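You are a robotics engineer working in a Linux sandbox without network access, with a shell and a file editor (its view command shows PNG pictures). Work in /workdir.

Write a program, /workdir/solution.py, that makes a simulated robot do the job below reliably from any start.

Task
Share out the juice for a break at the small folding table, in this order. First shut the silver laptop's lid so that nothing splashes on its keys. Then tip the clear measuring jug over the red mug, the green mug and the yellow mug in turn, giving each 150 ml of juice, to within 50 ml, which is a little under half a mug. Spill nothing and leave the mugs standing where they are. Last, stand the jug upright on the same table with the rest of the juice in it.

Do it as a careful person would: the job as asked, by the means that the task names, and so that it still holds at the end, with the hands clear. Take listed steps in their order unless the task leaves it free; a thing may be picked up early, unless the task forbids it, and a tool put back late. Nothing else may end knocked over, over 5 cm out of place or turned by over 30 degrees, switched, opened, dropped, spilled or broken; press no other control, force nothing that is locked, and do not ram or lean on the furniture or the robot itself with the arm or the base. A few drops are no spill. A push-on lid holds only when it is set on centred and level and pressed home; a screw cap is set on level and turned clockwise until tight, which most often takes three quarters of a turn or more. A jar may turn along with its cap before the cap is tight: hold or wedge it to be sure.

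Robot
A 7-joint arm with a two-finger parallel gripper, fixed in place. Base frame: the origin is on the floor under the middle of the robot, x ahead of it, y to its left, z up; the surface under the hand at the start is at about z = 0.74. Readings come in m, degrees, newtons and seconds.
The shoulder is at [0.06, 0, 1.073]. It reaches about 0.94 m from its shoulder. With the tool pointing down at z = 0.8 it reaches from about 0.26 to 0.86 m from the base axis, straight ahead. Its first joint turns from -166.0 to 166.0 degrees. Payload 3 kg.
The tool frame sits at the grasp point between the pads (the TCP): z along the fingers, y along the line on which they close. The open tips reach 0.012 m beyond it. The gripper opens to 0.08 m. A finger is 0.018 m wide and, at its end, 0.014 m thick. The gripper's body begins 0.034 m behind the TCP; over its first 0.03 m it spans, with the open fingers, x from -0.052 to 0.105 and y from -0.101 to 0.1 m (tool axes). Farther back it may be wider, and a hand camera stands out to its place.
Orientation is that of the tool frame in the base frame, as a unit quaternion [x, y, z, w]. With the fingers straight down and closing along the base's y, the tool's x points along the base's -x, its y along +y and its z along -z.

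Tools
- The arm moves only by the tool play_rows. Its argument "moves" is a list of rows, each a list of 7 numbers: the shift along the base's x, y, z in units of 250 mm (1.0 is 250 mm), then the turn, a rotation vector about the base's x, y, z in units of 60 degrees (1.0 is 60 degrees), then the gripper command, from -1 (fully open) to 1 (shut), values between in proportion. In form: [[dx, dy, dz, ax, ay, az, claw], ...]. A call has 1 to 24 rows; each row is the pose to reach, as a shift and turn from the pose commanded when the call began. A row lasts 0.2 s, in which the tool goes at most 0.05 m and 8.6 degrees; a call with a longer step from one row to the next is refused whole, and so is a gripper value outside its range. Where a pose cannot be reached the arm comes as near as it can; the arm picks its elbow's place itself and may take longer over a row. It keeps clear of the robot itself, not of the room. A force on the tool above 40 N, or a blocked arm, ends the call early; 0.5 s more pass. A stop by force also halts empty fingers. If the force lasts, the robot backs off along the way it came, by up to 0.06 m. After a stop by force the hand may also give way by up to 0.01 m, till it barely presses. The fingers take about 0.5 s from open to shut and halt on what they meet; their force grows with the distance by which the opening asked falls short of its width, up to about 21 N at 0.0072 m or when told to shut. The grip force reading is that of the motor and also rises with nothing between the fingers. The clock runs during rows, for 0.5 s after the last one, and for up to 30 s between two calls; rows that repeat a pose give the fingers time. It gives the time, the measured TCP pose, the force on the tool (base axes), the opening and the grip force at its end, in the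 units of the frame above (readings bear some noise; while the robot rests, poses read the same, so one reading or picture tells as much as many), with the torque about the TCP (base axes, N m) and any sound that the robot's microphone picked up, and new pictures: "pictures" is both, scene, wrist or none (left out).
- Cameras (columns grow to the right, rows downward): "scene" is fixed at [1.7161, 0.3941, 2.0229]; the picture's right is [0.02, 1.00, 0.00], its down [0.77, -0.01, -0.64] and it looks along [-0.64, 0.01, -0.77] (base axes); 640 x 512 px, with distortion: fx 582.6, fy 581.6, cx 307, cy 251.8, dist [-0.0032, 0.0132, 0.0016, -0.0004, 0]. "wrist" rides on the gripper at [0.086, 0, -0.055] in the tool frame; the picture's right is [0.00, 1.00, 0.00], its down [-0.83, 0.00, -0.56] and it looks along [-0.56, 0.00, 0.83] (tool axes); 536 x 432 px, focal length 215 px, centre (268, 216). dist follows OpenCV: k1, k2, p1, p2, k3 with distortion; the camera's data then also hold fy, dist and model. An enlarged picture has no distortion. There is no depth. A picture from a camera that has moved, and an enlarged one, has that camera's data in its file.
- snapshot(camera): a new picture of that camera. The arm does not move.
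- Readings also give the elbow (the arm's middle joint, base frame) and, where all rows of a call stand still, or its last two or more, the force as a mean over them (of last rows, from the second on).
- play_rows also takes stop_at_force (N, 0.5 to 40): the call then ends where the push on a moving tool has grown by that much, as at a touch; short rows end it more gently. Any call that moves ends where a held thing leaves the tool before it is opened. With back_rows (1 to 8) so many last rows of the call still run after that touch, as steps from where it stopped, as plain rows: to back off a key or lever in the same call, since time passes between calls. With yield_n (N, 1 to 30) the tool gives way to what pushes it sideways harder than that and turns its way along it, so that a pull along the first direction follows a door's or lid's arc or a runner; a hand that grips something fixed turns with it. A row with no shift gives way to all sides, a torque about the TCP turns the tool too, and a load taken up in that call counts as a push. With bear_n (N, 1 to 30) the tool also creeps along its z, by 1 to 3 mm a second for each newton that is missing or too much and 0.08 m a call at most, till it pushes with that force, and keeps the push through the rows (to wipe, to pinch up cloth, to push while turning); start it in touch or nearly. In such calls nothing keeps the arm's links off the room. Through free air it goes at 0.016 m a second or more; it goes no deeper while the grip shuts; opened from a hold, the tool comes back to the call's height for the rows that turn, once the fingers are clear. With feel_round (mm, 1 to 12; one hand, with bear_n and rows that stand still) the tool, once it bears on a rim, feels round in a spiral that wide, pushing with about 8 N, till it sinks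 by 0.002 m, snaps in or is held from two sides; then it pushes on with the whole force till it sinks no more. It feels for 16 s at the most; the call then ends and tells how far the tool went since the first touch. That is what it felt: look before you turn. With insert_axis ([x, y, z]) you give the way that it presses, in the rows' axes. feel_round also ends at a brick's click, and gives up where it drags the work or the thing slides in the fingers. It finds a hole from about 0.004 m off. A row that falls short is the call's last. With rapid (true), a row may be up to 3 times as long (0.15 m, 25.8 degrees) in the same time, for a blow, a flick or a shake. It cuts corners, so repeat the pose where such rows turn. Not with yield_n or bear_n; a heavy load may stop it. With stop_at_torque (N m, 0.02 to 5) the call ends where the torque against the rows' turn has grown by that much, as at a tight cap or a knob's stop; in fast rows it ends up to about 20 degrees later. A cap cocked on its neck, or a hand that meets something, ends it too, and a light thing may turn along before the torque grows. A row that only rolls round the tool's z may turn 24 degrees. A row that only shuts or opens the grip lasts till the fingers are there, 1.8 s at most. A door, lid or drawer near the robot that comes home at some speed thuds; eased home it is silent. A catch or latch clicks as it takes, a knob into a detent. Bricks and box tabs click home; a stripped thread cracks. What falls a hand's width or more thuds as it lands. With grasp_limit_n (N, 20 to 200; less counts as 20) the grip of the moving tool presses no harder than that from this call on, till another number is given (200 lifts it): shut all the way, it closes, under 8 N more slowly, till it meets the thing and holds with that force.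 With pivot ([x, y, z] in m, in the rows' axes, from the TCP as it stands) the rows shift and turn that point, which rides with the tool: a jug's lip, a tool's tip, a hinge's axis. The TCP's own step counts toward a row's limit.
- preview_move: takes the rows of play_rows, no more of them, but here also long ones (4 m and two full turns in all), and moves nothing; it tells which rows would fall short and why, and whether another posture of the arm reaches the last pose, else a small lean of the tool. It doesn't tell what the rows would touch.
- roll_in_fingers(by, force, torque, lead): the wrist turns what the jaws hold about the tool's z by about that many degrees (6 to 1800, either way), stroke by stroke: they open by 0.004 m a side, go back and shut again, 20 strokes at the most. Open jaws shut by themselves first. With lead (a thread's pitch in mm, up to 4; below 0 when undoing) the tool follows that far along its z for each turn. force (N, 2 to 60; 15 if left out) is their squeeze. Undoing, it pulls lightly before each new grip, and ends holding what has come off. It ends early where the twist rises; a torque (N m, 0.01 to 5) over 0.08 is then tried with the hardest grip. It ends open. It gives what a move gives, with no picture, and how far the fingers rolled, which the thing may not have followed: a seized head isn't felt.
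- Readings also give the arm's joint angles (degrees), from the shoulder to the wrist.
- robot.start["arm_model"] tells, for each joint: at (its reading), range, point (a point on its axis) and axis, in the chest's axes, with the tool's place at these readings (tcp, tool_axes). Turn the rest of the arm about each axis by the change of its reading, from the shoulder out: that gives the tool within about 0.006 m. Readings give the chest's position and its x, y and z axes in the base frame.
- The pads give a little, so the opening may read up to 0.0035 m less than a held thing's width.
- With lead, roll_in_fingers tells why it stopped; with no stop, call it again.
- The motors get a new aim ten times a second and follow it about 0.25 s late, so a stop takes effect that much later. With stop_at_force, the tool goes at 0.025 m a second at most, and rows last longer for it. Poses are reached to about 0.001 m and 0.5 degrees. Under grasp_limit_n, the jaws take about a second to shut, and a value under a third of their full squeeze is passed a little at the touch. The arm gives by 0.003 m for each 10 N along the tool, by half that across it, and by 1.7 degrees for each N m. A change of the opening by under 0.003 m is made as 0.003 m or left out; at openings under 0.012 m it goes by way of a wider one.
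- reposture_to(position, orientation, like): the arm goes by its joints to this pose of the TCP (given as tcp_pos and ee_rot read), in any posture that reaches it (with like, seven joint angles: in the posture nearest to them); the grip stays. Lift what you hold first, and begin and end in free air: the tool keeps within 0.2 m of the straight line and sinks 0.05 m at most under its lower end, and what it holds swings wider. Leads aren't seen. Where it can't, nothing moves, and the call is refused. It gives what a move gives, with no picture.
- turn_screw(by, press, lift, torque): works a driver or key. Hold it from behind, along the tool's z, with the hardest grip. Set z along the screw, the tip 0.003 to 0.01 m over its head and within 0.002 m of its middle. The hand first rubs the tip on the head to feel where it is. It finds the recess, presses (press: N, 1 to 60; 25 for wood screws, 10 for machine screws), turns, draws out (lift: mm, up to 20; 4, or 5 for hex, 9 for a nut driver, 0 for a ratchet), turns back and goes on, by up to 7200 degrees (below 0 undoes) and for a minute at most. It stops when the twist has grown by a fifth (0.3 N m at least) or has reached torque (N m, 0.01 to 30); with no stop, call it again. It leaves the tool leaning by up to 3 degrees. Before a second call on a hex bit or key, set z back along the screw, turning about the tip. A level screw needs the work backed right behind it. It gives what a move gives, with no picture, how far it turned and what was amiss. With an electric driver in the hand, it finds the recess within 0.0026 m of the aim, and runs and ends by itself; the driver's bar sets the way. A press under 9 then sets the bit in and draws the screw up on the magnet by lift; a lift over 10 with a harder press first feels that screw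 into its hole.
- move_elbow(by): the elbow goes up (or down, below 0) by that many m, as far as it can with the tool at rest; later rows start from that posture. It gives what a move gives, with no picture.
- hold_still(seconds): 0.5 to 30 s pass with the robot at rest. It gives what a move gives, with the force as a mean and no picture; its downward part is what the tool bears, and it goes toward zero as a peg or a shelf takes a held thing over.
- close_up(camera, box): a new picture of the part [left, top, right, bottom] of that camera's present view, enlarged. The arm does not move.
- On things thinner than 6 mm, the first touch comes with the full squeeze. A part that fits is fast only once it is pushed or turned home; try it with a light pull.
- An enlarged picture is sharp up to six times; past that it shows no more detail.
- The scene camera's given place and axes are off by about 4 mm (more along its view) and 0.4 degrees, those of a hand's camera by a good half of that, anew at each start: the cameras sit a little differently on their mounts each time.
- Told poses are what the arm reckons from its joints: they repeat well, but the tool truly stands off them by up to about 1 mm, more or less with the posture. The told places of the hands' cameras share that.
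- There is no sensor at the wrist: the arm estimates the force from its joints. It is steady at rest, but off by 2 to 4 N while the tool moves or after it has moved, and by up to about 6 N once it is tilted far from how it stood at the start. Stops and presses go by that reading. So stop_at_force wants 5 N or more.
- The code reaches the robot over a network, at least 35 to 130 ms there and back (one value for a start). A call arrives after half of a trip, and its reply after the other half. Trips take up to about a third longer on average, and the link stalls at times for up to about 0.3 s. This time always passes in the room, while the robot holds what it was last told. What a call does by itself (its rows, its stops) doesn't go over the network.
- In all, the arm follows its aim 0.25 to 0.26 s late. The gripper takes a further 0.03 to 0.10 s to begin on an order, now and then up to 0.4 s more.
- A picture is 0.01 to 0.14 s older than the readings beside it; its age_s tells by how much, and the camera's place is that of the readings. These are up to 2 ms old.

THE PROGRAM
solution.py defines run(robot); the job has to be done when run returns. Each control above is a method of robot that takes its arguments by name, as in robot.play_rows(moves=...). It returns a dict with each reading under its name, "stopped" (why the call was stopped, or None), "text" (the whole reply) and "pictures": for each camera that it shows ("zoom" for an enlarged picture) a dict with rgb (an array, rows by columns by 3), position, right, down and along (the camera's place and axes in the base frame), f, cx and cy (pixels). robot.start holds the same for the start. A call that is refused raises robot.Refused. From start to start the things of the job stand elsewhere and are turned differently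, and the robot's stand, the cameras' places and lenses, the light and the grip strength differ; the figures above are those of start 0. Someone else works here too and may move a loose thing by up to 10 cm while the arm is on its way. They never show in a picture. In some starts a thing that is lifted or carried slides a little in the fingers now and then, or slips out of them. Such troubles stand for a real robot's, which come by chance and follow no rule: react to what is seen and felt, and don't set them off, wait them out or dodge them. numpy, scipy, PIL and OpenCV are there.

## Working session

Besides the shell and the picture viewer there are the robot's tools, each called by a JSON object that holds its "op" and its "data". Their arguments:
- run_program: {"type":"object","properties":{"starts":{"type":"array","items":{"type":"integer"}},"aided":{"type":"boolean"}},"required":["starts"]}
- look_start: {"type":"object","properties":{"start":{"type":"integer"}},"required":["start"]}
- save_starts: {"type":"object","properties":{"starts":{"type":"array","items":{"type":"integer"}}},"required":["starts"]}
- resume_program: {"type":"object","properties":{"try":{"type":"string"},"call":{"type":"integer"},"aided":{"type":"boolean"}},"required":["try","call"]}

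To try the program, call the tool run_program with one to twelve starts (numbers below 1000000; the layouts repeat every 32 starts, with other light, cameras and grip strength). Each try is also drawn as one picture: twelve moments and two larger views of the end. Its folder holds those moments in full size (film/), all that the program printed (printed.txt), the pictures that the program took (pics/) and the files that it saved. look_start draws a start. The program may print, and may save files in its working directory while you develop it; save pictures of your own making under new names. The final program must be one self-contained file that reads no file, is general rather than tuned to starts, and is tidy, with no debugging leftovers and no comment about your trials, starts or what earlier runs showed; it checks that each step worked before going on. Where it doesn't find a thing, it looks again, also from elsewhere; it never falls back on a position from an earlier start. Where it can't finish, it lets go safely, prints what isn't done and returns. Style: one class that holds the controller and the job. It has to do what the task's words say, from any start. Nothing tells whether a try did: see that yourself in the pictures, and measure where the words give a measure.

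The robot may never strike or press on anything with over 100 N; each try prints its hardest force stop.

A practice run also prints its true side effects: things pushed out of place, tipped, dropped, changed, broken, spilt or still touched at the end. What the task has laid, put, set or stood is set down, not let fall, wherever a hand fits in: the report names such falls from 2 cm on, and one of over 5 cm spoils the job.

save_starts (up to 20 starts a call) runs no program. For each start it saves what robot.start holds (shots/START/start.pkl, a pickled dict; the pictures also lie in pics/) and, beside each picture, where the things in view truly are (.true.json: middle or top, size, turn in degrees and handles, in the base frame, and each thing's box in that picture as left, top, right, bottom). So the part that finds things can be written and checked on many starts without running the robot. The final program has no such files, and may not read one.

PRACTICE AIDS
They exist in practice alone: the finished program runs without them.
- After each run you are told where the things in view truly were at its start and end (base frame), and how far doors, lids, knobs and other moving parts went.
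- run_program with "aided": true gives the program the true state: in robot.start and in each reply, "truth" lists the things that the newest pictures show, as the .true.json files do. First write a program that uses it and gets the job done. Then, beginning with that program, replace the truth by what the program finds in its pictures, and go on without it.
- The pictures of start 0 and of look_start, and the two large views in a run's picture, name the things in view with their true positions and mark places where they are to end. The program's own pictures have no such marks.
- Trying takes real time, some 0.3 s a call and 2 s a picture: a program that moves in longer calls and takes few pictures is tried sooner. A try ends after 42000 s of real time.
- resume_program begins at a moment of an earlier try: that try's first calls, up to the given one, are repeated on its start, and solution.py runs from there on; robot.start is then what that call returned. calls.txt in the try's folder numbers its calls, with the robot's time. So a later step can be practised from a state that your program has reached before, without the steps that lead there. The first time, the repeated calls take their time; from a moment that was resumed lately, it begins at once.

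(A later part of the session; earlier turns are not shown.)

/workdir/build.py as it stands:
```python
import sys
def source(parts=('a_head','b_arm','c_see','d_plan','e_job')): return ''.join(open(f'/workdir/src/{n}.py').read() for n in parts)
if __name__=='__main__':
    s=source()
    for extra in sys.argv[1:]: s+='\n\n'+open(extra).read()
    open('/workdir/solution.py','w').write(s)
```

```bash
cd /workdir && for s in 7 8 14 15 16 17 18 19; do echo "== $s"; grep -E "minw|STOP|MOVED|heard|RAISED|short|lift_jug|take_stock|^real |CRASH" runs/018_start$s/log.txt | sed 's/np.float64//g' | cut -c1-170; grep -A3 '^extra' runs/018_start$s/log.txt | grep mug_content | sed 's/.*-> //' | tr '\n' ' '; echo; done
```

```text
== 7
real start Wed Dec 30 23:23:43 2026
[32 43.6] shut_laptop() -> None minw 0.0 (1.0s)
[56 74.8] lift_jug() -> True (1.8s)
[75 101.3] take_stock(red) -> None served {'red': (131.0154294075138), 'green': 0.0, 'yellow': 0.0} juice 482 head 9.37 (0.2s)
  STOP 91 stopped in row 11: the force on the tool changed by as much as was asked; the commanded pose now lies on the row's line, as far along as the tool got [-0.4, -0.
[117 152.8] lift_jug() -> True (1.9s)
  STOP 136 stopped in row 11: the force on the tool changed by as much as was asked; the commanded pose now lies on the row's line, as far along as the tool got [-0.5, 0.
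[162 212.7] lift_jug() -> True (2.2s)
  STOP 174 stopped in row 11: the force on the tool changed by as much as was asked; the commanded pose now lies on the row's line, as far along as the tool got [0.2, -0.
[200 264.4] lift_jug() -> True (2.1s)
[219 289.6] take_stock(green) -> None served {'red': (131.0154294075138), 'green': (159.53977993421094), 'yellow': 0.0} juice 323 head 9.08 (0.2s)
  STOP 235 stopped in row 10: the force on the tool changed by as much as was asked; the commanded pose now lies on the row's line, as far along as the tool got [0.2, -0.
[261 342.9] lift_jug() -> True (2.5s)
[280 369.4] take_stock(yellow) -> None served {'red': (131.0154294075138), 'green': (159.53977993421094), 'yellow': (148.09271747953446)} juice 175 head 9.14 (0.2s)
  STOP 286 stopped in row 10: the force on the tool changed by as much as was asked; the commanded pose now lies on the row's line, as far along as the tool got [-0.6, -1
real 3164.4846379756927 Thu Dec 31 00:16:27 2026
134.8007 (0.0s) 164.3241 (0.0s) 
== 8
real start Wed Dec 30 23:23:17 2026
[30 38.4] shut_laptop() -> None minw 0.0 (0.9s)
[54 71.3] lift_jug() -> True (1.8s)
[73 93.0] take_stock(red) -> None served {'red': (143.33780667918072), 'green': 0.0, 'yellow': 0.0} juice 477 head 9.00 (0.2s)
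[92 115.8] take_stock(green) -> None served {'red': (143.33780667918072), 'green': (146.18971649317095), 'yellow': 0.0} juice 330 head 9.11 (0.2s)
  STOP 111 stopped in row 11: the force on the tool changed by as much as was asked; the commanded pose now lies on the row's line, as far along as the tool got [0.6, -0.
[137 174.0] lift_jug() -> True (2.2s)
[156 197.4] take_stock(yellow) -> None served {'red': (143.33780667918072), 'green': (146.18971649317095), 'yellow': (147.14104416679706)} juice 183 head 9.20 (0.2s)
  STOP 162 stopped in row 11: the force on the tool changed by as much as was asked; the commanded pose now lies on the row's line, as far along as the tool got [1.0, 1.2
real 2817.034436941147 Thu Dec 31 00:10:14 2026
147.1410 (0.0s) 149.0447 (0.0s) 150.9498 (0.0s) 
== 14
real start Wed Dec 30 23:23:18 2026
[32 42.1] shut_laptop() -> None minw 0.0 (1.0s)
[56 74.1] lift_jug() -> True (1.8s)
[75 96.2] take_stock(red) -> None served {'red': (152.85627082711576), 'green': 0.0, 'yellow': 0.0} juice 450 head 8.71 (0.2s)
[94 118.1] take_stock(green) -> None served {'red': (152.85627082711576), 'green': (140.4890053571871), 'yellow': 0.0} juice 309 head 9.00 (0.2s)
[113 141.1] take_stock(yellow) -> None served {'red': (152.85627082711576), 'green': (140.4890053571871), 'yellow': (135.74790631014466)} juice 173 head 9.43 (0.3s)
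  STOP 119 stopped in row 11: the force on the tool changed by as much as was asked; the commanded pose now lies on the row's line, as far along as the tool got [-0.3, 0.
real 2661.901018857956 Thu Dec 31 00:07:40 2026
168.1578 (0.0s) 146.1897 (0.0s) 137.6433 (0.0s) 
== 15
real start Wed Dec 30 23:23:39 2026
[32 45.0] shut_laptop() -> None minw 0.0 (0.9s)
[56 78.5] lift_jug() -> True (2.0s)
[75 101.3] take_stock(red) -> None served {'red': (127.23565055604227), 'green': 0.0, 'yellow': 0.0} juice 482 head 9.48 (0.2s)
  STOP 82 stopped in row 11: the force on the tool changed by as much as was asked; the commanded pose now lies on the row's line, as far along as the tool got [1.4, 0.2,
[108 144.1] lift_jug() -> True (1.8s)
[127 171.9] take_stock(green) -> None served {'red': (127.23565055604227), 'green': (126.29156680205763), 'yellow': 0.0} juice 356 head 10.19 (0.2s)
  STOP 134 stopped in row 11: the force on the tool changed by as much as was asked; the commanded pose now lies on the row's line, as far along as the tool got [1.2, 0.2
[160 213.8] lift_jug() -> True (2.1s)
[179 240.4] take_stock(yellow) -> None served {'red': (127.23565055604227), 'green': (126.29156680205763), 'yellow': (131.0154294075138)} juice 225 head 10.76 (0.2s)
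  STOP 185 stopped in row 10: the force on the tool changed by as much as was asked; the commanded pose now lies on the row's line, as far along as the tool got [0.5, -0.
real 2825.954256296158 Thu Dec 31 00:10:45 2026
140.4890 (0.0s) 130.0700 (0.0s) 133.8539 (0.0s) 
== 16
real start Wed Dec 30 23:23:20 2026
[32 44.4] shut_laptop() -> None minw 0.0 (1.0s)
[56 74.8] lift_jug() -> True (1.8s)
[75 99.8] take_stock(red) -> None served {'red': (162.40933655290863), 'green': 0.0, 'yellow': 0.0} juice 449 head 8.43 (0.2s)
[94 123.2] take_stock(green) -> None served {'red': (162.40933655290863), 'green': (161.4524711201557), 'yellow': 0.0} juice 288 head 8.08 (0.2s)
  STOP 101 stopped in row 11: the force on the tool changed by as much as was asked; the commanded pose now lies on the row's line, as far along as the tool got [-0.6, -0
[127 165.8] lift_jug() -> True (2.1s)
[146 195.2] take_stock(yellow) -> None served {'red': (162.40933655290863), 'green': (161.4524711201557), 'yellow': (149.04473649416096)} juice 138 head 8.11 (0.2s)
  STOP 152 stopped in row 11: the force on the tool changed by as much as was asked; the commanded pose now lies on the row's line, as far along as the tool got [-1.3, -0
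real 2736.242579460144 Thu Dec 31 00:08:56 2026
165.2820 (0.0s) 156.6733 (0.0s) 
== 17
real start Wed Dec 30 23:23:19 2026
[32 42.8] shut_laptop() -> None minw 0.0 (1.0s)
[56 77.9] lift_jug() -> True (1.8s)
[75 103.9] take_stock(red) -> None served {'red': (160.49595226818246), 'green': 0.0, 'yellow': 0.0} juice 456 head 8.49 (0.2s)
  STOP 94 stopped in row 10: the force on the tool changed by as much as was asked; the commanded pose now lies on the row's line, as far along as the tool got [0.0, -0.4
[120 165.4] lift_jug() -> True (2.1s)
[139 189.8] take_stock(green) -> None served {'red': (160.49595226818246), 'green': (144.28809781214065), 'yellow': 0.0} juice 312 head 8.66 (0.2s)
[164 218.7] take_stock(yellow) -> None served {'red': (160.49595226818246), 'green': (144.28809781214065), 'yellow': (122.51867373831529)} juice 189 head 9.48 (0.7s)
  STOP 170 stopped in row 10: the force on the tool changed by as much as was asked; the commanded pose now lies on the row's line, as far along as the tool got [0.5, 0.6
real 2916.770239830017 Thu Dec 31 00:11:56 2026
160.4960 (0.0s) 158.5840 (0.0s) 138.5915 (0.0s) 
== 18
real start Wed Dec 30 23:23:44 2026
[33 46.0] shut_laptop() -> None minw 0.0 (1.0s)
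[57 76.6] lift_jug() -> True (1.8s)
  STOP 69 stopped in row 11: the force on the tool changed by as much as was asked; the commanded pose now lies on the row's line, as far along as the tool got [-1.0, -0.
  STOP 89 stopped in row 6: the force on the tool changed by as much as was asked; the commanded pose now lies on the row's line, as far along as the tool got [0.1, -0.7,
[91 120.0] lift_jug() -> False (0.9s)
[116 150.2] lift_jug() -> True (2.0s)
[135 173.4] take_stock(red) -> None served {'red': (150.94981188019275), 'green': 0.0, 'yellow': 0.0} juice 460 head 8.77 (0.2s)
  STOP 157 stopped in row 10: the force on the tool changed by as much as was asked; the commanded pose now lies on the row's line, as far along as the tool got [-0.7, -1
[162 212.1] take_stock(green) -> None served {'red': (150.94981188019275), 'green': (127.23565055604227), 'yellow': 0.0} juice 333 head 9.45 (0.2s)
[186 241.1] lift_jug() -> True (2.1s)
  STOP 208 stopped in row 10: the force on the tool changed by as much as was asked; the commanded pose now lies on the row's line, as far along as the tool got [-0.1, -1
[213 280.6] take_stock(yellow) -> None served {'red': (150.94981188019275), 'green': (127.23565055604227), 'yellow': (149.99710127345443)} juice 183 head 9.45 (0.2s)
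real 2818.662324666977 Thu Dec 31 00:10:42 2026
150.9498 (0.0s) 133.8539 (0.0s) 151.9029 (0.0s) 
== 19
real start Wed Dec 30 23:23:42 2026
[32 41.5] shut_laptop() -> None minw 0.0 (1.0s)
[56 71.3] lift_jug() -> True (1.8s)
[75 95.2] take_stock(red) -> None served {'red': (132.9073860134599), 'green': 0.0, 'yellow': 0.0} juice 463 head 9.31 (0.2s)
[94 122.1] take_stock(green) -> None served {'red': (132.9073860134599), 'green': (150.94981188019275), 'yellow': 0.0} juice 312 head 9.28 (0.2s)
[113 146.6] take_stock(yellow) -> None served {'red': (132.9073860134599), 'green': (150.94981188019275), 'yellow': (132.9073860134599)} juice 179 head 9.80 (0.2s)
  STOP 119 stopped in row 10: the force on the tool changed by as much as was asked; the commanded pose now lies on the row's line, as far along as the tool got [1.7, -0.
real 2423.6606471538544 Thu Dec 31 00:04:05 2026
146.1897 (0.0s) 155.7186 (0.0s) 145.2387 (0.0s) 
```

View /workdir/runs/018_start7/film.png

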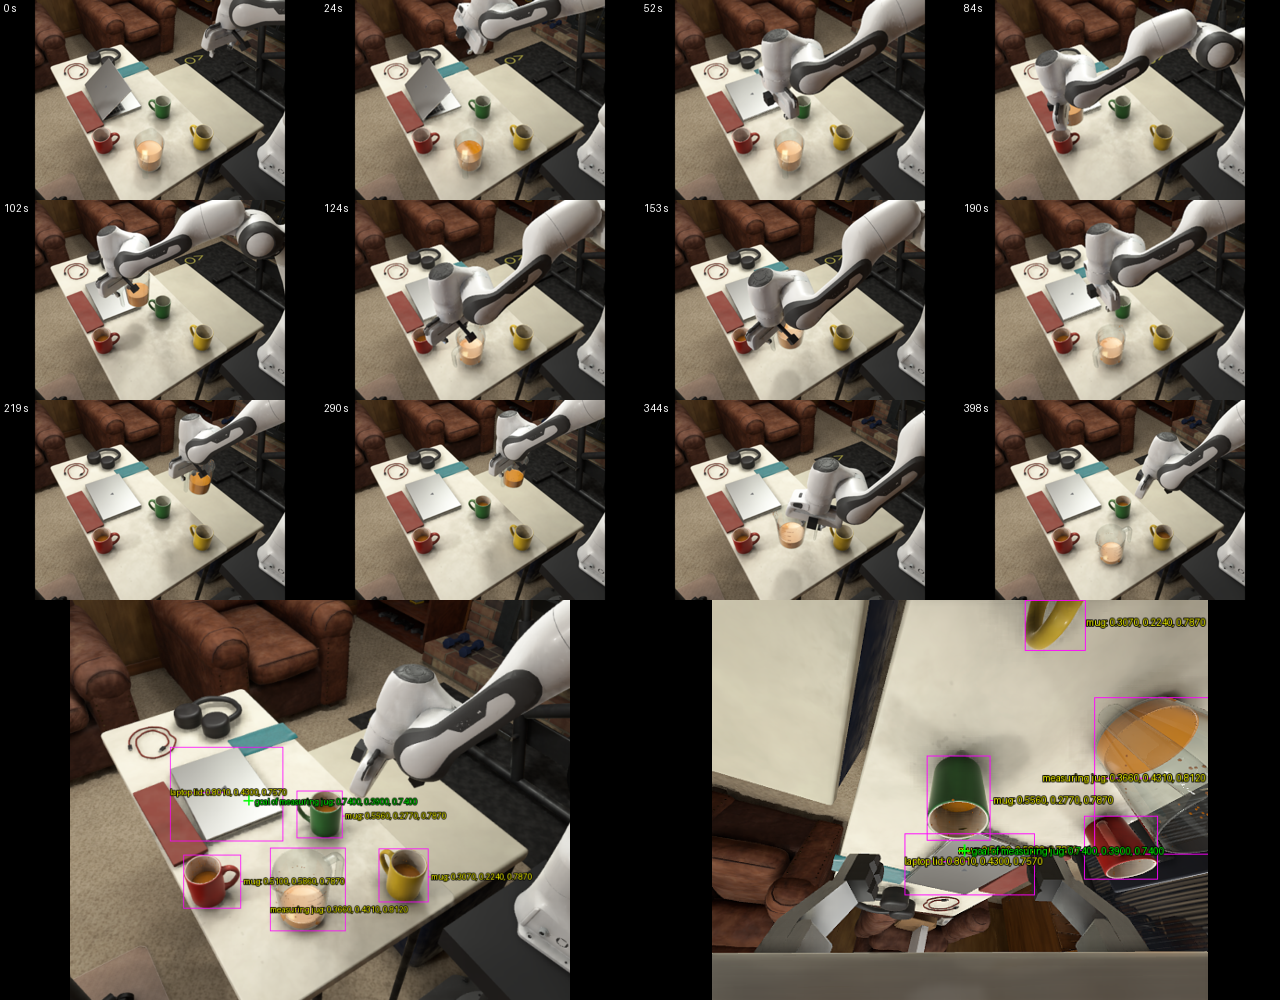

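```bash
cd /workdir && sed 's/np.float64//g' runs/018_start18/log.txt | awk -F'[][ ]' '{print}' | sed -n '/^\[57 /,/^\[116 /p' | grep -v -E "fit_juice|fit_mug|mug_content" | cut -c1-230
```

```text
[57 76.6] lift_jug() -> True (1.8s)
[57 76.6] pick_up_jug() -> None (4.4s)
[58 76.6] hold_is_sound() -> True tcp_in_jug [78.0, -2.6, 113.8] up_in_jug [-1.71, -0.1] centre_err [0.5, 0.8, 1.2] true tilt 1 yawerr -0.3 w 0.0477 (0.3s)
[59 76.6] moved_mugs() -> set() (0.0s)
[62 81.0] measure_mug(red, [0.5006, 0.4982, 0.7411]) -> True ERR red [2.4, 0.6, 1.1] handlegap 0 n2 (0.2s)
[63 81.0] hold_is_sound() -> False tcp_in_jug [77.5, -5.2, 118.3] up_in_jug [0.01, 0.62] centre_err [1.4, 0.0, 0.5] true tilt 1 yawerr -0.9 w 0.0474 (0.3s)
[64 81.0] moved_mugs() -> set() (0.0s)
[67 85.8] hold_is_sound() -> False tcp_in_jug [77.3, -5.3, 118.2] up_in_jug [-0.06, 0.08] centre_err [0.8, -0.5, 1.3] true tilt 0 yawerr -0.8 w 0.0474 (0.3s)
  STOP 69 stopped in row 11: the force on the tool changed by as much as was asked; the commanded pose now lies on the row's line, as far along as the tool got [-1.0, -0.5, -6.8]
[70 92.1] grip(-0.8500, -0.8500) -> None w 0.0744 F [-0.9, -0.1, 0.2] (0.0s)
[70 92.1] let_jug_down(arr(4, 4)) -> None jug [0.338, 0.492, 0.812] (0.0s)
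[71 94.7] stand_jug() -> None ERR jug [1.8, 0.3, 1.1] handle 0.0 (0.5s)
[77 100.8] fit_jug_handle((pic, pic), [0.3546, 0.4933, 0.7411]) -> ([0.3553, 0.4941, 0.7411], 3.1561, 0.1256) (0.6s)
[77 100.8] measure_jug([0.3548, 0.4923, 0.7411]) -> True ERR jug [2.3, 2.1, 1.1] handle 0.8 juice 609.5883127229455 book 611.0234384193117 (0.8s)
[80 104.9] jug_is_there() -> True (0.0s)
[82 106.2] jug_is_there() -> True (0.0s)
[84 112.4] grip(-0.6500, -0.5000, -0.4000, -0.3000, -0.2000, -0.1000, -0.1000, 0.0250, 0.0250) -> None w 0.0485 F [0.5, -0.3, 0.6] (0.0s)
[86 113.8] hold_is_sound() -> True tcp_in_jug [76.8, 0.3, 109.7] up_in_jug [-0.3, -0.9] centre_err [0.5, -1.3, 2.0] true tilt 3 yawerr -1.0 w 0.0485 (0.4s)
[88 115.7] hold_is_sound() -> False tcp_in_jug [78.4, -1.6, 128.8] up_in_jug [2.21, 0.21] centre_err [0.9, 0.9, 3.8] true tilt 3 yawerr -0.4 w 0.0485 (0.4s)
  STOP 89 stopped in row 6: the force on the tool changed by as much as was asked; the commanded pose now lies on the row's line, as far along as the tool got [0.1, -0.7, 0.4]
[90 119.0] grip(-0.8500, -0.8500) -> None w 0.074 F [-0.3, -0.1, -0.4] (0.0s)
[90 119.0] let_jug_down(arr(4, 4)) -> None jug [0.341, 0.494, 0.812] (0.1s)
[91 120.0] grip(-0.8500, -0.8500) -> None w 0.074 F [0.0, -0.2, -0.4] (0.0s)
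[91 120.0] lift_jug() -> False (0.9s)
[98 127.5] fit_jug_handle((pic, pic), [0.3574, 0.4956, 0.7411]) -> ([0.3581, 0.4966, 0.7411], 3.1940, 0.0937) (0.5s)
[98 127.5] measure_jug([0.3553, 0.4941, 0.7411]) -> True ERR jug [2.1, 1.8, 1.1] handle 0.0 juice 611.6125436938165 book 611.0234384193117 (0.8s)
[101 131.6] jug_is_there() -> True (0.1s)
[103 132.9] jug_is_there() -> True (0.1s)
[105 139.2] grip(-0.6500, -0.5000, -0.4000, -0.3000, -0.2000, -0.1000, -0.1000, 0.0250, 0.0250) -> None w 0.0488 F [0.0, -1.0, 2.5] (0.0s)
[107 140.6] hold_is_sound() -> True tcp_in_jug [77.9, 0.4, 110.0] up_in_jug [-0.56, -0.2] centre_err [0.7, 0.2, 1.1] true tilt 1 yawerr -0.9 w 0.0488 (0.4s)
[109 142.4] hold_is_sound() -> True tcp_in_jug [77.7, 0.5, 110.2] up_in_jug [-0.47, -0.37] centre_err [0.6, 0.5, 1.2] true tilt 1 yawerr -1.0 w 0.0488 (0.4s)
[111 144.3] hold_is_sound() -> True tcp_in_jug [77.6, 0.4, 110.4] up_in_jug [-1.03, -0.49] centre_err [1.1, 0.8, 1.9] true tilt 1 yawerr -0.8 w 0.0488 (0.4s)
[113 146.1] hold_is_sound() -> True tcp_in_jug [77.5, 0.4, 110.4] up_in_jug [-1.16, -0.62] centre_err [1.5, 0.6, 1.6] true tilt 1 yawerr -0.8 w 0.0488 (0.4s)
[115 148.0] hold_is_sound() -> True tcp_in_jug [77.4, 0.4, 110.5] up_in_jug [-1.42, -0.64] centre_err [0.8, 1.1, 2.3] true tilt 1 yawerr -0.7 w 0.0488 (0.4s)
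[116 150.2] lift_jug() -> True (2.0s)
```

```bash
cd /workdir && sed 's/np.float64//g' runs/018_start7/log.txt | grep -E "hold_is_sound|pour|stand_jug|lift_jug" | sed -E 's/up_in_jug/up/; s/tcp_in_jug/tcp/; s/centre_err/err/' | cut -c1-190
```

```text
[47 65.2] hold_is_sound() -> True tcp [78.0, 0.0, 110.4] up [0.18, -1.05] err [-1.4, -0.8, 1.4] true tilt 3 yawerr -1.3 w 0.0488 (0.3s)
[49 67.0] hold_is_sound() -> True tcp [77.7, 0.4, 110.7] up [-0.33, -1.96] err [-0.8, -0.8, 1.0] true tilt 3 yawerr -1.4 w 0.0488 (0.4s)
[51 69.0] hold_is_sound() -> True tcp [77.7, -0.1, 110.5] up [-0.23, -2.4] err [-0.5, -0.0, 0.6] true tilt 3 yawerr -0.8 w 0.0488 (0.3s)
[53 70.8] hold_is_sound() -> True tcp [77.6, -0.7, 110.4] up [-0.5, -2.73] err [-0.6, -0.2, 0.8] true tilt 3 yawerr -0.3 w 0.0488 (0.3s)
[55 72.6] hold_is_sound() -> True tcp [77.7, -0.9, 110.3] up [-0.34, -2.93] err [-0.3, 0.6, 0.9] true tilt 3 yawerr -0.1 w 0.0488 (0.3s)
[56 74.8] lift_jug() -> True (1.8s)
[57 74.8] hold_is_sound() -> True tcp [77.5, -1.5, 110.2] up [-0.26, -3.07] err [-0.3, 0.2, 1.4] true tilt 3 yawerr 0.3 w 0.0488 (0.3s)
[62 78.9] hold_is_sound() -> True tcp [77.4, -0.9, 110.5] up [-0.24, 0.01] err [0.1, 0.1, 1.0] true tilt 0 yawerr -0.2 w 0.0488 (0.4s)
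[65 84.0] hold_is_sound() -> True tcp [77.4, -0.6, 110.5] up [-0.02, -0.08] err [-0.4, 0.6, 0.6] true tilt 0 yawerr 0.0 w 0.0488 (0.4s)
[67 87.5] hold_is_sound() -> True tcp [78.0, -2.5, 114.0] up [34.67, -1.47] err [0.8, 0.9, -0.5] true tilt 37 yawerr -0.1 w 0.0478 (0.4s)
[71 97.7] pour(red, 150.0000) -> None 150.0 juice 613 head 8.80 real 23:41:38 (1.7s)
[72 97.7] hold_is_sound() -> True tcp [77.6, -3.0, 113.6] up [0.14, 0.21] err [0.0, 1.8, -0.6] true tilt 1 yawerr 0.4 w 0.0478 (0.4s)
[76 101.3] hold_is_sound() -> True tcp [77.6, -3.3, 113.6] up [-0.23, 0.02] err [1.7, 0.6, -1.0] true tilt 1 yawerr 1.4 w 0.0478 (0.4s)
[81 106.0] hold_is_sound() -> True tcp [77.6, -3.1, 113.7] up [-0.16, -0.16] err [1.7, -0.0, 0.3] true tilt 1 yawerr 0.4 w 0.0478 (0.4s)
[84 109.3] hold_is_sound() -> False tcp [77.6, -4.6, 116.0] up [-0.81, 2.24] err [1.0, 0.3, 0.4] true tilt 3 yawerr 0.4 w 0.0476 (0.4s)
[84 109.3] pour(green, 150.0000) -> None None juice 482 head 9.37 real 23:42:14 (0.7s)
[85 109.3] hold_is_sound() -> False tcp [77.6, -4.8, 116.1] up [-0.82, 2.15] err [0.1, 0.2, 0.3] true tilt 2 yawerr -0.3 w 0.0476 (0.4s)
[89 114.7] hold_is_sound() -> False tcp [77.7, -4.8, 116.1] up [0.21, 0.25] err [0.3, -0.5, 0.4] true tilt 0 yawerr 0.9 w 0.0476 (0.4s)
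[93 123.8] stand_jug() -> None ERR jug [0.5, -1.0, 0.4] handle 1.0 (0.5s)
[108 143.1] hold_is_sound() -> True tcp [77.3, 0.1, 110.5] up [-0.19, -0.29] err [-0.4, 0.6, 0.8] true tilt 1 yawerr -0.3 w 0.0485 (0.4s)
[110 145.0] hold_is_sound() -> True tcp [77.3, -0.2, 110.5] up [-0.82, -0.19] err [-0.2, 0.1, 0.5] true tilt 1 yawerr -0.2 w 0.0485 (0.3s)
[112 146.8] hold_is_sound() -> True tcp [77.2, -0.0, 110.8] up [-1.16, -0.12] err [-0.3, 0.7, 0.3] true tilt 1 yawerr -0.1 w 0.0485 (0.4s)
[114 148.7] hold_is_sound() -> True tcp [77.2, -0.7, 110.5] up [-1.2, -0.29] err [0.4, -0.1, 0.7] true tilt 1 yawerr 0.2 w 0.0485 (0.4s)
[116 150.5] hold_is_sound() -> True tcp [77.2, -1.2, 110.5] up [-1.22, -0.47] err [0.4, 0.5, 1.1] true tilt 1 yawerr 0.5 w 0.0485 (0.4s)
[117 152.8] lift_jug() -> True (1.9s)
[118 152.8] hold_is_sound() -> True tcp [77.2, -1.3, 110.4] up [-1.04, -0.38] err [-0.2, -0.4, 0.6] true tilt 1 yawerr 0.6 w 0.0485 (0.3s)
[123 158.3] hold_is_sound() -> True tcp [77.5, -3.5, 113.2] up [-1.95, 0.33] err [0.2, -0.0, 1.0] true tilt 2 yawerr 0.2 w 0.0478 (0.4s)
[126 161.1] hold_is_sound() -> True tcp [77.6, -3.2, 113.2] up [-0.37, 0.2] err [0.0, 0.2, 1.4] true tilt 1 yawerr 0.0 w 0.0478 (0.4s)
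[128 164.9] hold_is_sound() -> False tcp [77.3, -7.0, 115.2] up [39.0, -1.9] err [0.9, -1.4, 0.4] true tilt 44 yawerr 0.9 w 0.0474 (0.4s)
[129 169.0] pour(green, 150.0000) -> None None juice 482 head 9.37 real 23:50:24 (1.3s)
[130 169.0] hold_is_sound() -> False tcp [77.4, -7.1, 115.3] up [0.27, 0.18] err [0.9, -0.2, 1.9] true tilt 1 yawerr 0.9 w 0.0474 (0.5s)
[134 174.0] hold_is_sound() -> False tcp [77.3, -5.9, 123.6] up [0.64, -0.24] err [0.7, 0.2, -3.7] true tilt 2 yawerr -1.5 w 0.0471 (0.4s)
[138 183.1] stand_jug() -> None ERR jug [-0.4, -0.2, 0.4] handle -3.0 (0.6s)
[153 202.7] hold_is_sound() -> True tcp [76.9, 0.8, 109.4] up [0.17, -0.73] err [-1.4, -0.0, -0.2] true tilt 3 yawerr -2.3 w 0.0485 (0.4s)
[155 204.6] hold_is_sound() -> True tcp [76.9, 0.1, 109.4] up [-0.04, -1.46] err [-1.6, 0.5, 1.2] true tilt 3 yawerr -1.7 w 0.0485 (0.4s)
[157 206.5] hold_is_sound() -> True tcp [77.1, -0.5, 109.5] up [-0.18, -1.85] err [-0.5, 0.3, 1.0] true tilt 3 yawerr -1.2 w 0.0485 (0.5s)
[159 208.5] hold_is_sound() -> True tcp [76.9, -1.0, 109.7] up [-0.62, -2.2] err [-0.8, 0.2, 1.8] true tilt 3 yawerr -0.7 w 0.0485 (0.4s)
[161 210.4] hold_is_sound() -> True tcp [76.8, -1.2, 109.9] up [-0.91, -2.45] err [-0.4, 0.6, 2.1] true tilt 3 yawerr -0.7 w 0.0485 (0.4s)
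[162 212.7] lift_jug() -> True (2.2s)
[163 212.7] hold_is_sound() -> True tcp [76.9, -1.4, 109.9] up [-0.8, -2.54] err [-0.1, 0.5, 0.8] true tilt 3 yawerr -0.4 w 0.0483 (0.4s)
[168 218.3] hold_is_sound() -> False tcp [77.5, -5.8, 115.1] up [0.18, 0.4] err [2.0, 0.6, 1.2] true tilt 2 yawerr 0.6 w 0.0476 (0.5s)
[172 224.3] hold_is_sound() -> False tcp [78.0, -6.4, 118.4] up [0.77, 1.34] err [1.0, -0.2, 0.0] true tilt 2 yawerr -0.2 w 0.0471 (0.4s)
[176 233.6] stand_jug() -> None ERR jug [0.2, -0.5, 0.4] handle 0.0 (0.6s)
[191 254.3] hold_is_sound() -> True tcp [77.2, -1.2, 110.3] up [-0.35, 0.01] err [-0.4, 0.4, 1.3] true tilt 1 yawerr -0.4 w 0.0483 (0.4s)
[193 256.3] hold_is_sound() -> True tcp [77.1, -1.1, 110.5] up [-0.84, -0.24] err [-1.0, 0.4, 0.5] true tilt 1 yawerr -0.3 w 0.0483 (0.4s)
[195 258.2] hold_is_sound() -> True tcp [77.0, -1.6, 110.8] up [-1.27, -0.51] err [-0.8, 0.1, 0.9] true tilt 1 yawerr 0.0 w 0.0483 (0.4s)
[197 260.2] hold_is_sound() -> True tcp [77.0, -1.8, 110.6] up [-1.49, -0.71] err [-0.7, 0.2, 0.5] true tilt 1 yawerr 0.2 w 0.0483 (0.4s)
[199 262.1] hold_is_sound() -> True tcp [77.4, -1.7, 110.3] up [-1.32, -0.98] err [-0.1, -0.3, 1.3] true tilt 1 yawerr 0.0 w 0.0483 (0.4s)
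[200 264.4] lift_jug() -> True (2.1s)
[201 264.4] hold_is_sound() -> True tcp [77.6, -1.3, 110.1] up [-1.0, -1.0] err [-0.8, 0.3, 0.8] true tilt 1 yawerr -0.1 w 0.0483 (0.4s)
[206 269.8] hold_is_sound() -> True tcp [77.6, -1.3, 110.5] up [0.45, 0.16] err [-0.5, 0.3, 0.9] true tilt 1 yawerr 0.1 w 0.0483 (0.4s)
[209 273.1] hold_is_sound() -> True tcp [77.5, -1.4, 110.8] up [0.35, 0.43] err [-0.5, 0.7, 1.5] true tilt 1 yawerr -2.2 w 0.0478 (0.4s)
[211 276.9] hold_is_sound() -> True tcp [77.4, -1.7, 111.5] up [39.53, -0.07] err [0.8, -0.1, 1.1] true tilt 44 yawerr -2.5 w 0.0478 (0.4s)
[215 287.3] pour(green, 150.0000) -> None 150.0 juice 482 head 9.37 real 00:08:11 (1.8s)
[216 287.3] hold_is_sound() -> True tcp [77.5, -2.1, 111.7] up [0.26, 0.24] err [-0.2, 1.2, 1.2] true tilt 1 yawerr -1.7 w 0.0478 (0.5s)
[220 289.6] hold_is_sound() -> True tcp [77.4, -2.6, 111.7] up [0.17, 0.42] err [0.2, 0.3, 0.2] true tilt 1 yawerr -0.7 w 0.0478 (0.4s)
[225 295.1] hold_is_sound() -> True tcp [77.5, -2.5, 111.9] up [0.35, 0.24] err [0.0, 0.8, 0.8] true tilt 1 yawerr -0.9 w 0.0478 (0.4s)
[228 297.8] hold_is_sound() -> False tcp [77.0, -4.7, 113.9] up [-1.34, 0.31] err [0.3, 1.9, 2.8] true tilt 1 yawerr 0.0 w 0.0476 (0.4s)
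[228 297.8] pour(yellow, 150.0000) -> None None juice 323 head 9.08 real 00:08:45 (0.8s)
[229 297.8] hold_is_sound() -> False tcp [77.1, -5.0, 113.9] up [-1.24, 0.31] err [0.3, 1.8, 2.7] true tilt 1 yawerr 0.3 w 0.0476 (0.5s)
[233 302.1] hold_is_sound() -> False tcp [77.3, -5.2, 114.2] up [0.76, 0.58] err [-0.4, 1.6, 2.9] true tilt 2 yawerr -0.0 w 0.0476 (0.4s)
[237 311.0] stand_jug() -> None ERR jug [0.4, 4.1, 0.4] handle 1.0 (0.7s)
[252 332.5] hold_is_sound() -> True tcp [78.1, 0.3, 109.5] up [-0.63, -0.04] err [0.2, 0.5, 0.8] true tilt 0 yawerr 0.2 w 0.0483 (0.5s)
[254 334.6] hold_is_sound() -> True tcp [78.1, 0.3, 109.5] up [-0.75, -0.04] err [-0.5, 0.6, 0.7] true tilt 0 yawerr 0.4 w 0.0483 (0.4s)
[256 336.4] hold_is_sound() -> True tcp [78.1, 0.5, 109.3] up [-0.82, -0.12] err [-0.6, 0.8, 1.3] true tilt 0 yawerr 0.4 w 0.0483 (0.5s)
[258 338.4] hold_is_sound() -> True tcp [78.0, 0.5, 109.4] up [-1.18, -0.19] err [-0.8, 1.1, 1.8] true tilt 0 yawerr 0.6 w 0.0483 (0.5s)
[260 340.4] hold_is_sound() -> True tcp [77.9, 0.7, 109.4] up [-1.34, -0.15] err [-0.4, 1.3, 1.7] true tilt 0 yawerr 0.4 w 0.0483 (0.5s)
[261 342.9] lift_jug() -> True (2.5s)
[262 342.9] hold_is_sound() -> True tcp [77.8, 0.8, 109.6] up [-1.5, -0.1] err [-0.7, 1.5, 1.7] true tilt 0 yawerr 0.4 w 0.0483 (0.6s)
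[267 345.5] hold_is_sound() -> True tcp [77.8, 0.9, 109.6] up [0.24, 0.48] err [-0.1, 1.1, 1.9] true tilt 2 yawerr 0.9 w 0.0483 (0.4s)
[270 350.2] hold_is_sound() -> True tcp [78.0, 1.6, 110.0] up [0.72, 0.29] err [-1.3, 0.8, 1.1] true tilt 2 yawerr 0.4 w 0.0483 (0.5s)
[272 355.1] hold_is_sound() -> True tcp [78.4, 3.6, 114.6] up [44.47, 1.47] err [-1.6, 2.5, 0.3] true tilt 51 yawerr 0.2 w 0.0478 (0.5s)
[276 366.5] pour(yellow, 150.0000) -> None 150.0 juice 323 head 9.08 real 00:15:32 (1.7s)
[277 366.5] hold_is_sound() -> True tcp [78.6, 3.7, 115.3] up [0.32, 0.33] err [-2.1, 0.7, 1.4] true tilt 1 yawerr -0.1 w 0.0476 (0.4s)
[284 371.5] hold_is_sound() -> True tcp [78.7, 3.8, 115.7] up [0.41, 0.2] err [-1.4, 1.4, 1.6] true tilt 1 yawerr -0.2 w 0.0476 (0.5s)
[288 380.5] stand_jug() -> None ERR jug [-2.0, 1.3, 0.4] handle 0.0 (0.7s)
```

```bash
cd /workdir && cp -r src src_018 && python build.py && awk 'length>100{print FILENAME":"FNR": "length}' src/*.py | wc -l; for t in black ruff pyflakes flake8 pylint autopep8 yapf pycodestyle; do python -c "import $t" 2>/dev/null && echo have $t; done; cat sub.py; for s in 7 8 15 16 17 18; do grep "measure_jug" runs/018_start$s/log.txt | sed -E 's/np.float64//g; s/.*juice ([0-9]+)[^ ]* book ([0-9N]+).*/\1\/\2/' | tr '\n' ' '; echo; done
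```

```text
43
def sub(p, pairs):
    s=open(p).read()
    for a,b in pairs:
        if isinstance(a,tuple):
            i=s.index(a[0]); j=s.index(a[1],i) if a[1] else len(s); s=s[:i]+b+s[j:]
        else:
            assert s.count(a)==1,(p,a,s.count(a)); s=s.replace(a,b)
    open(p,'w').write(s)
613/N 484/482 481/482 484/482 315/322 167/174 
619/N 315/330 
609/N 470/482 332/355 
611/N 285/287 
616/N 454/456 
611/N 609/611 611/611 311/332 173/182 
```

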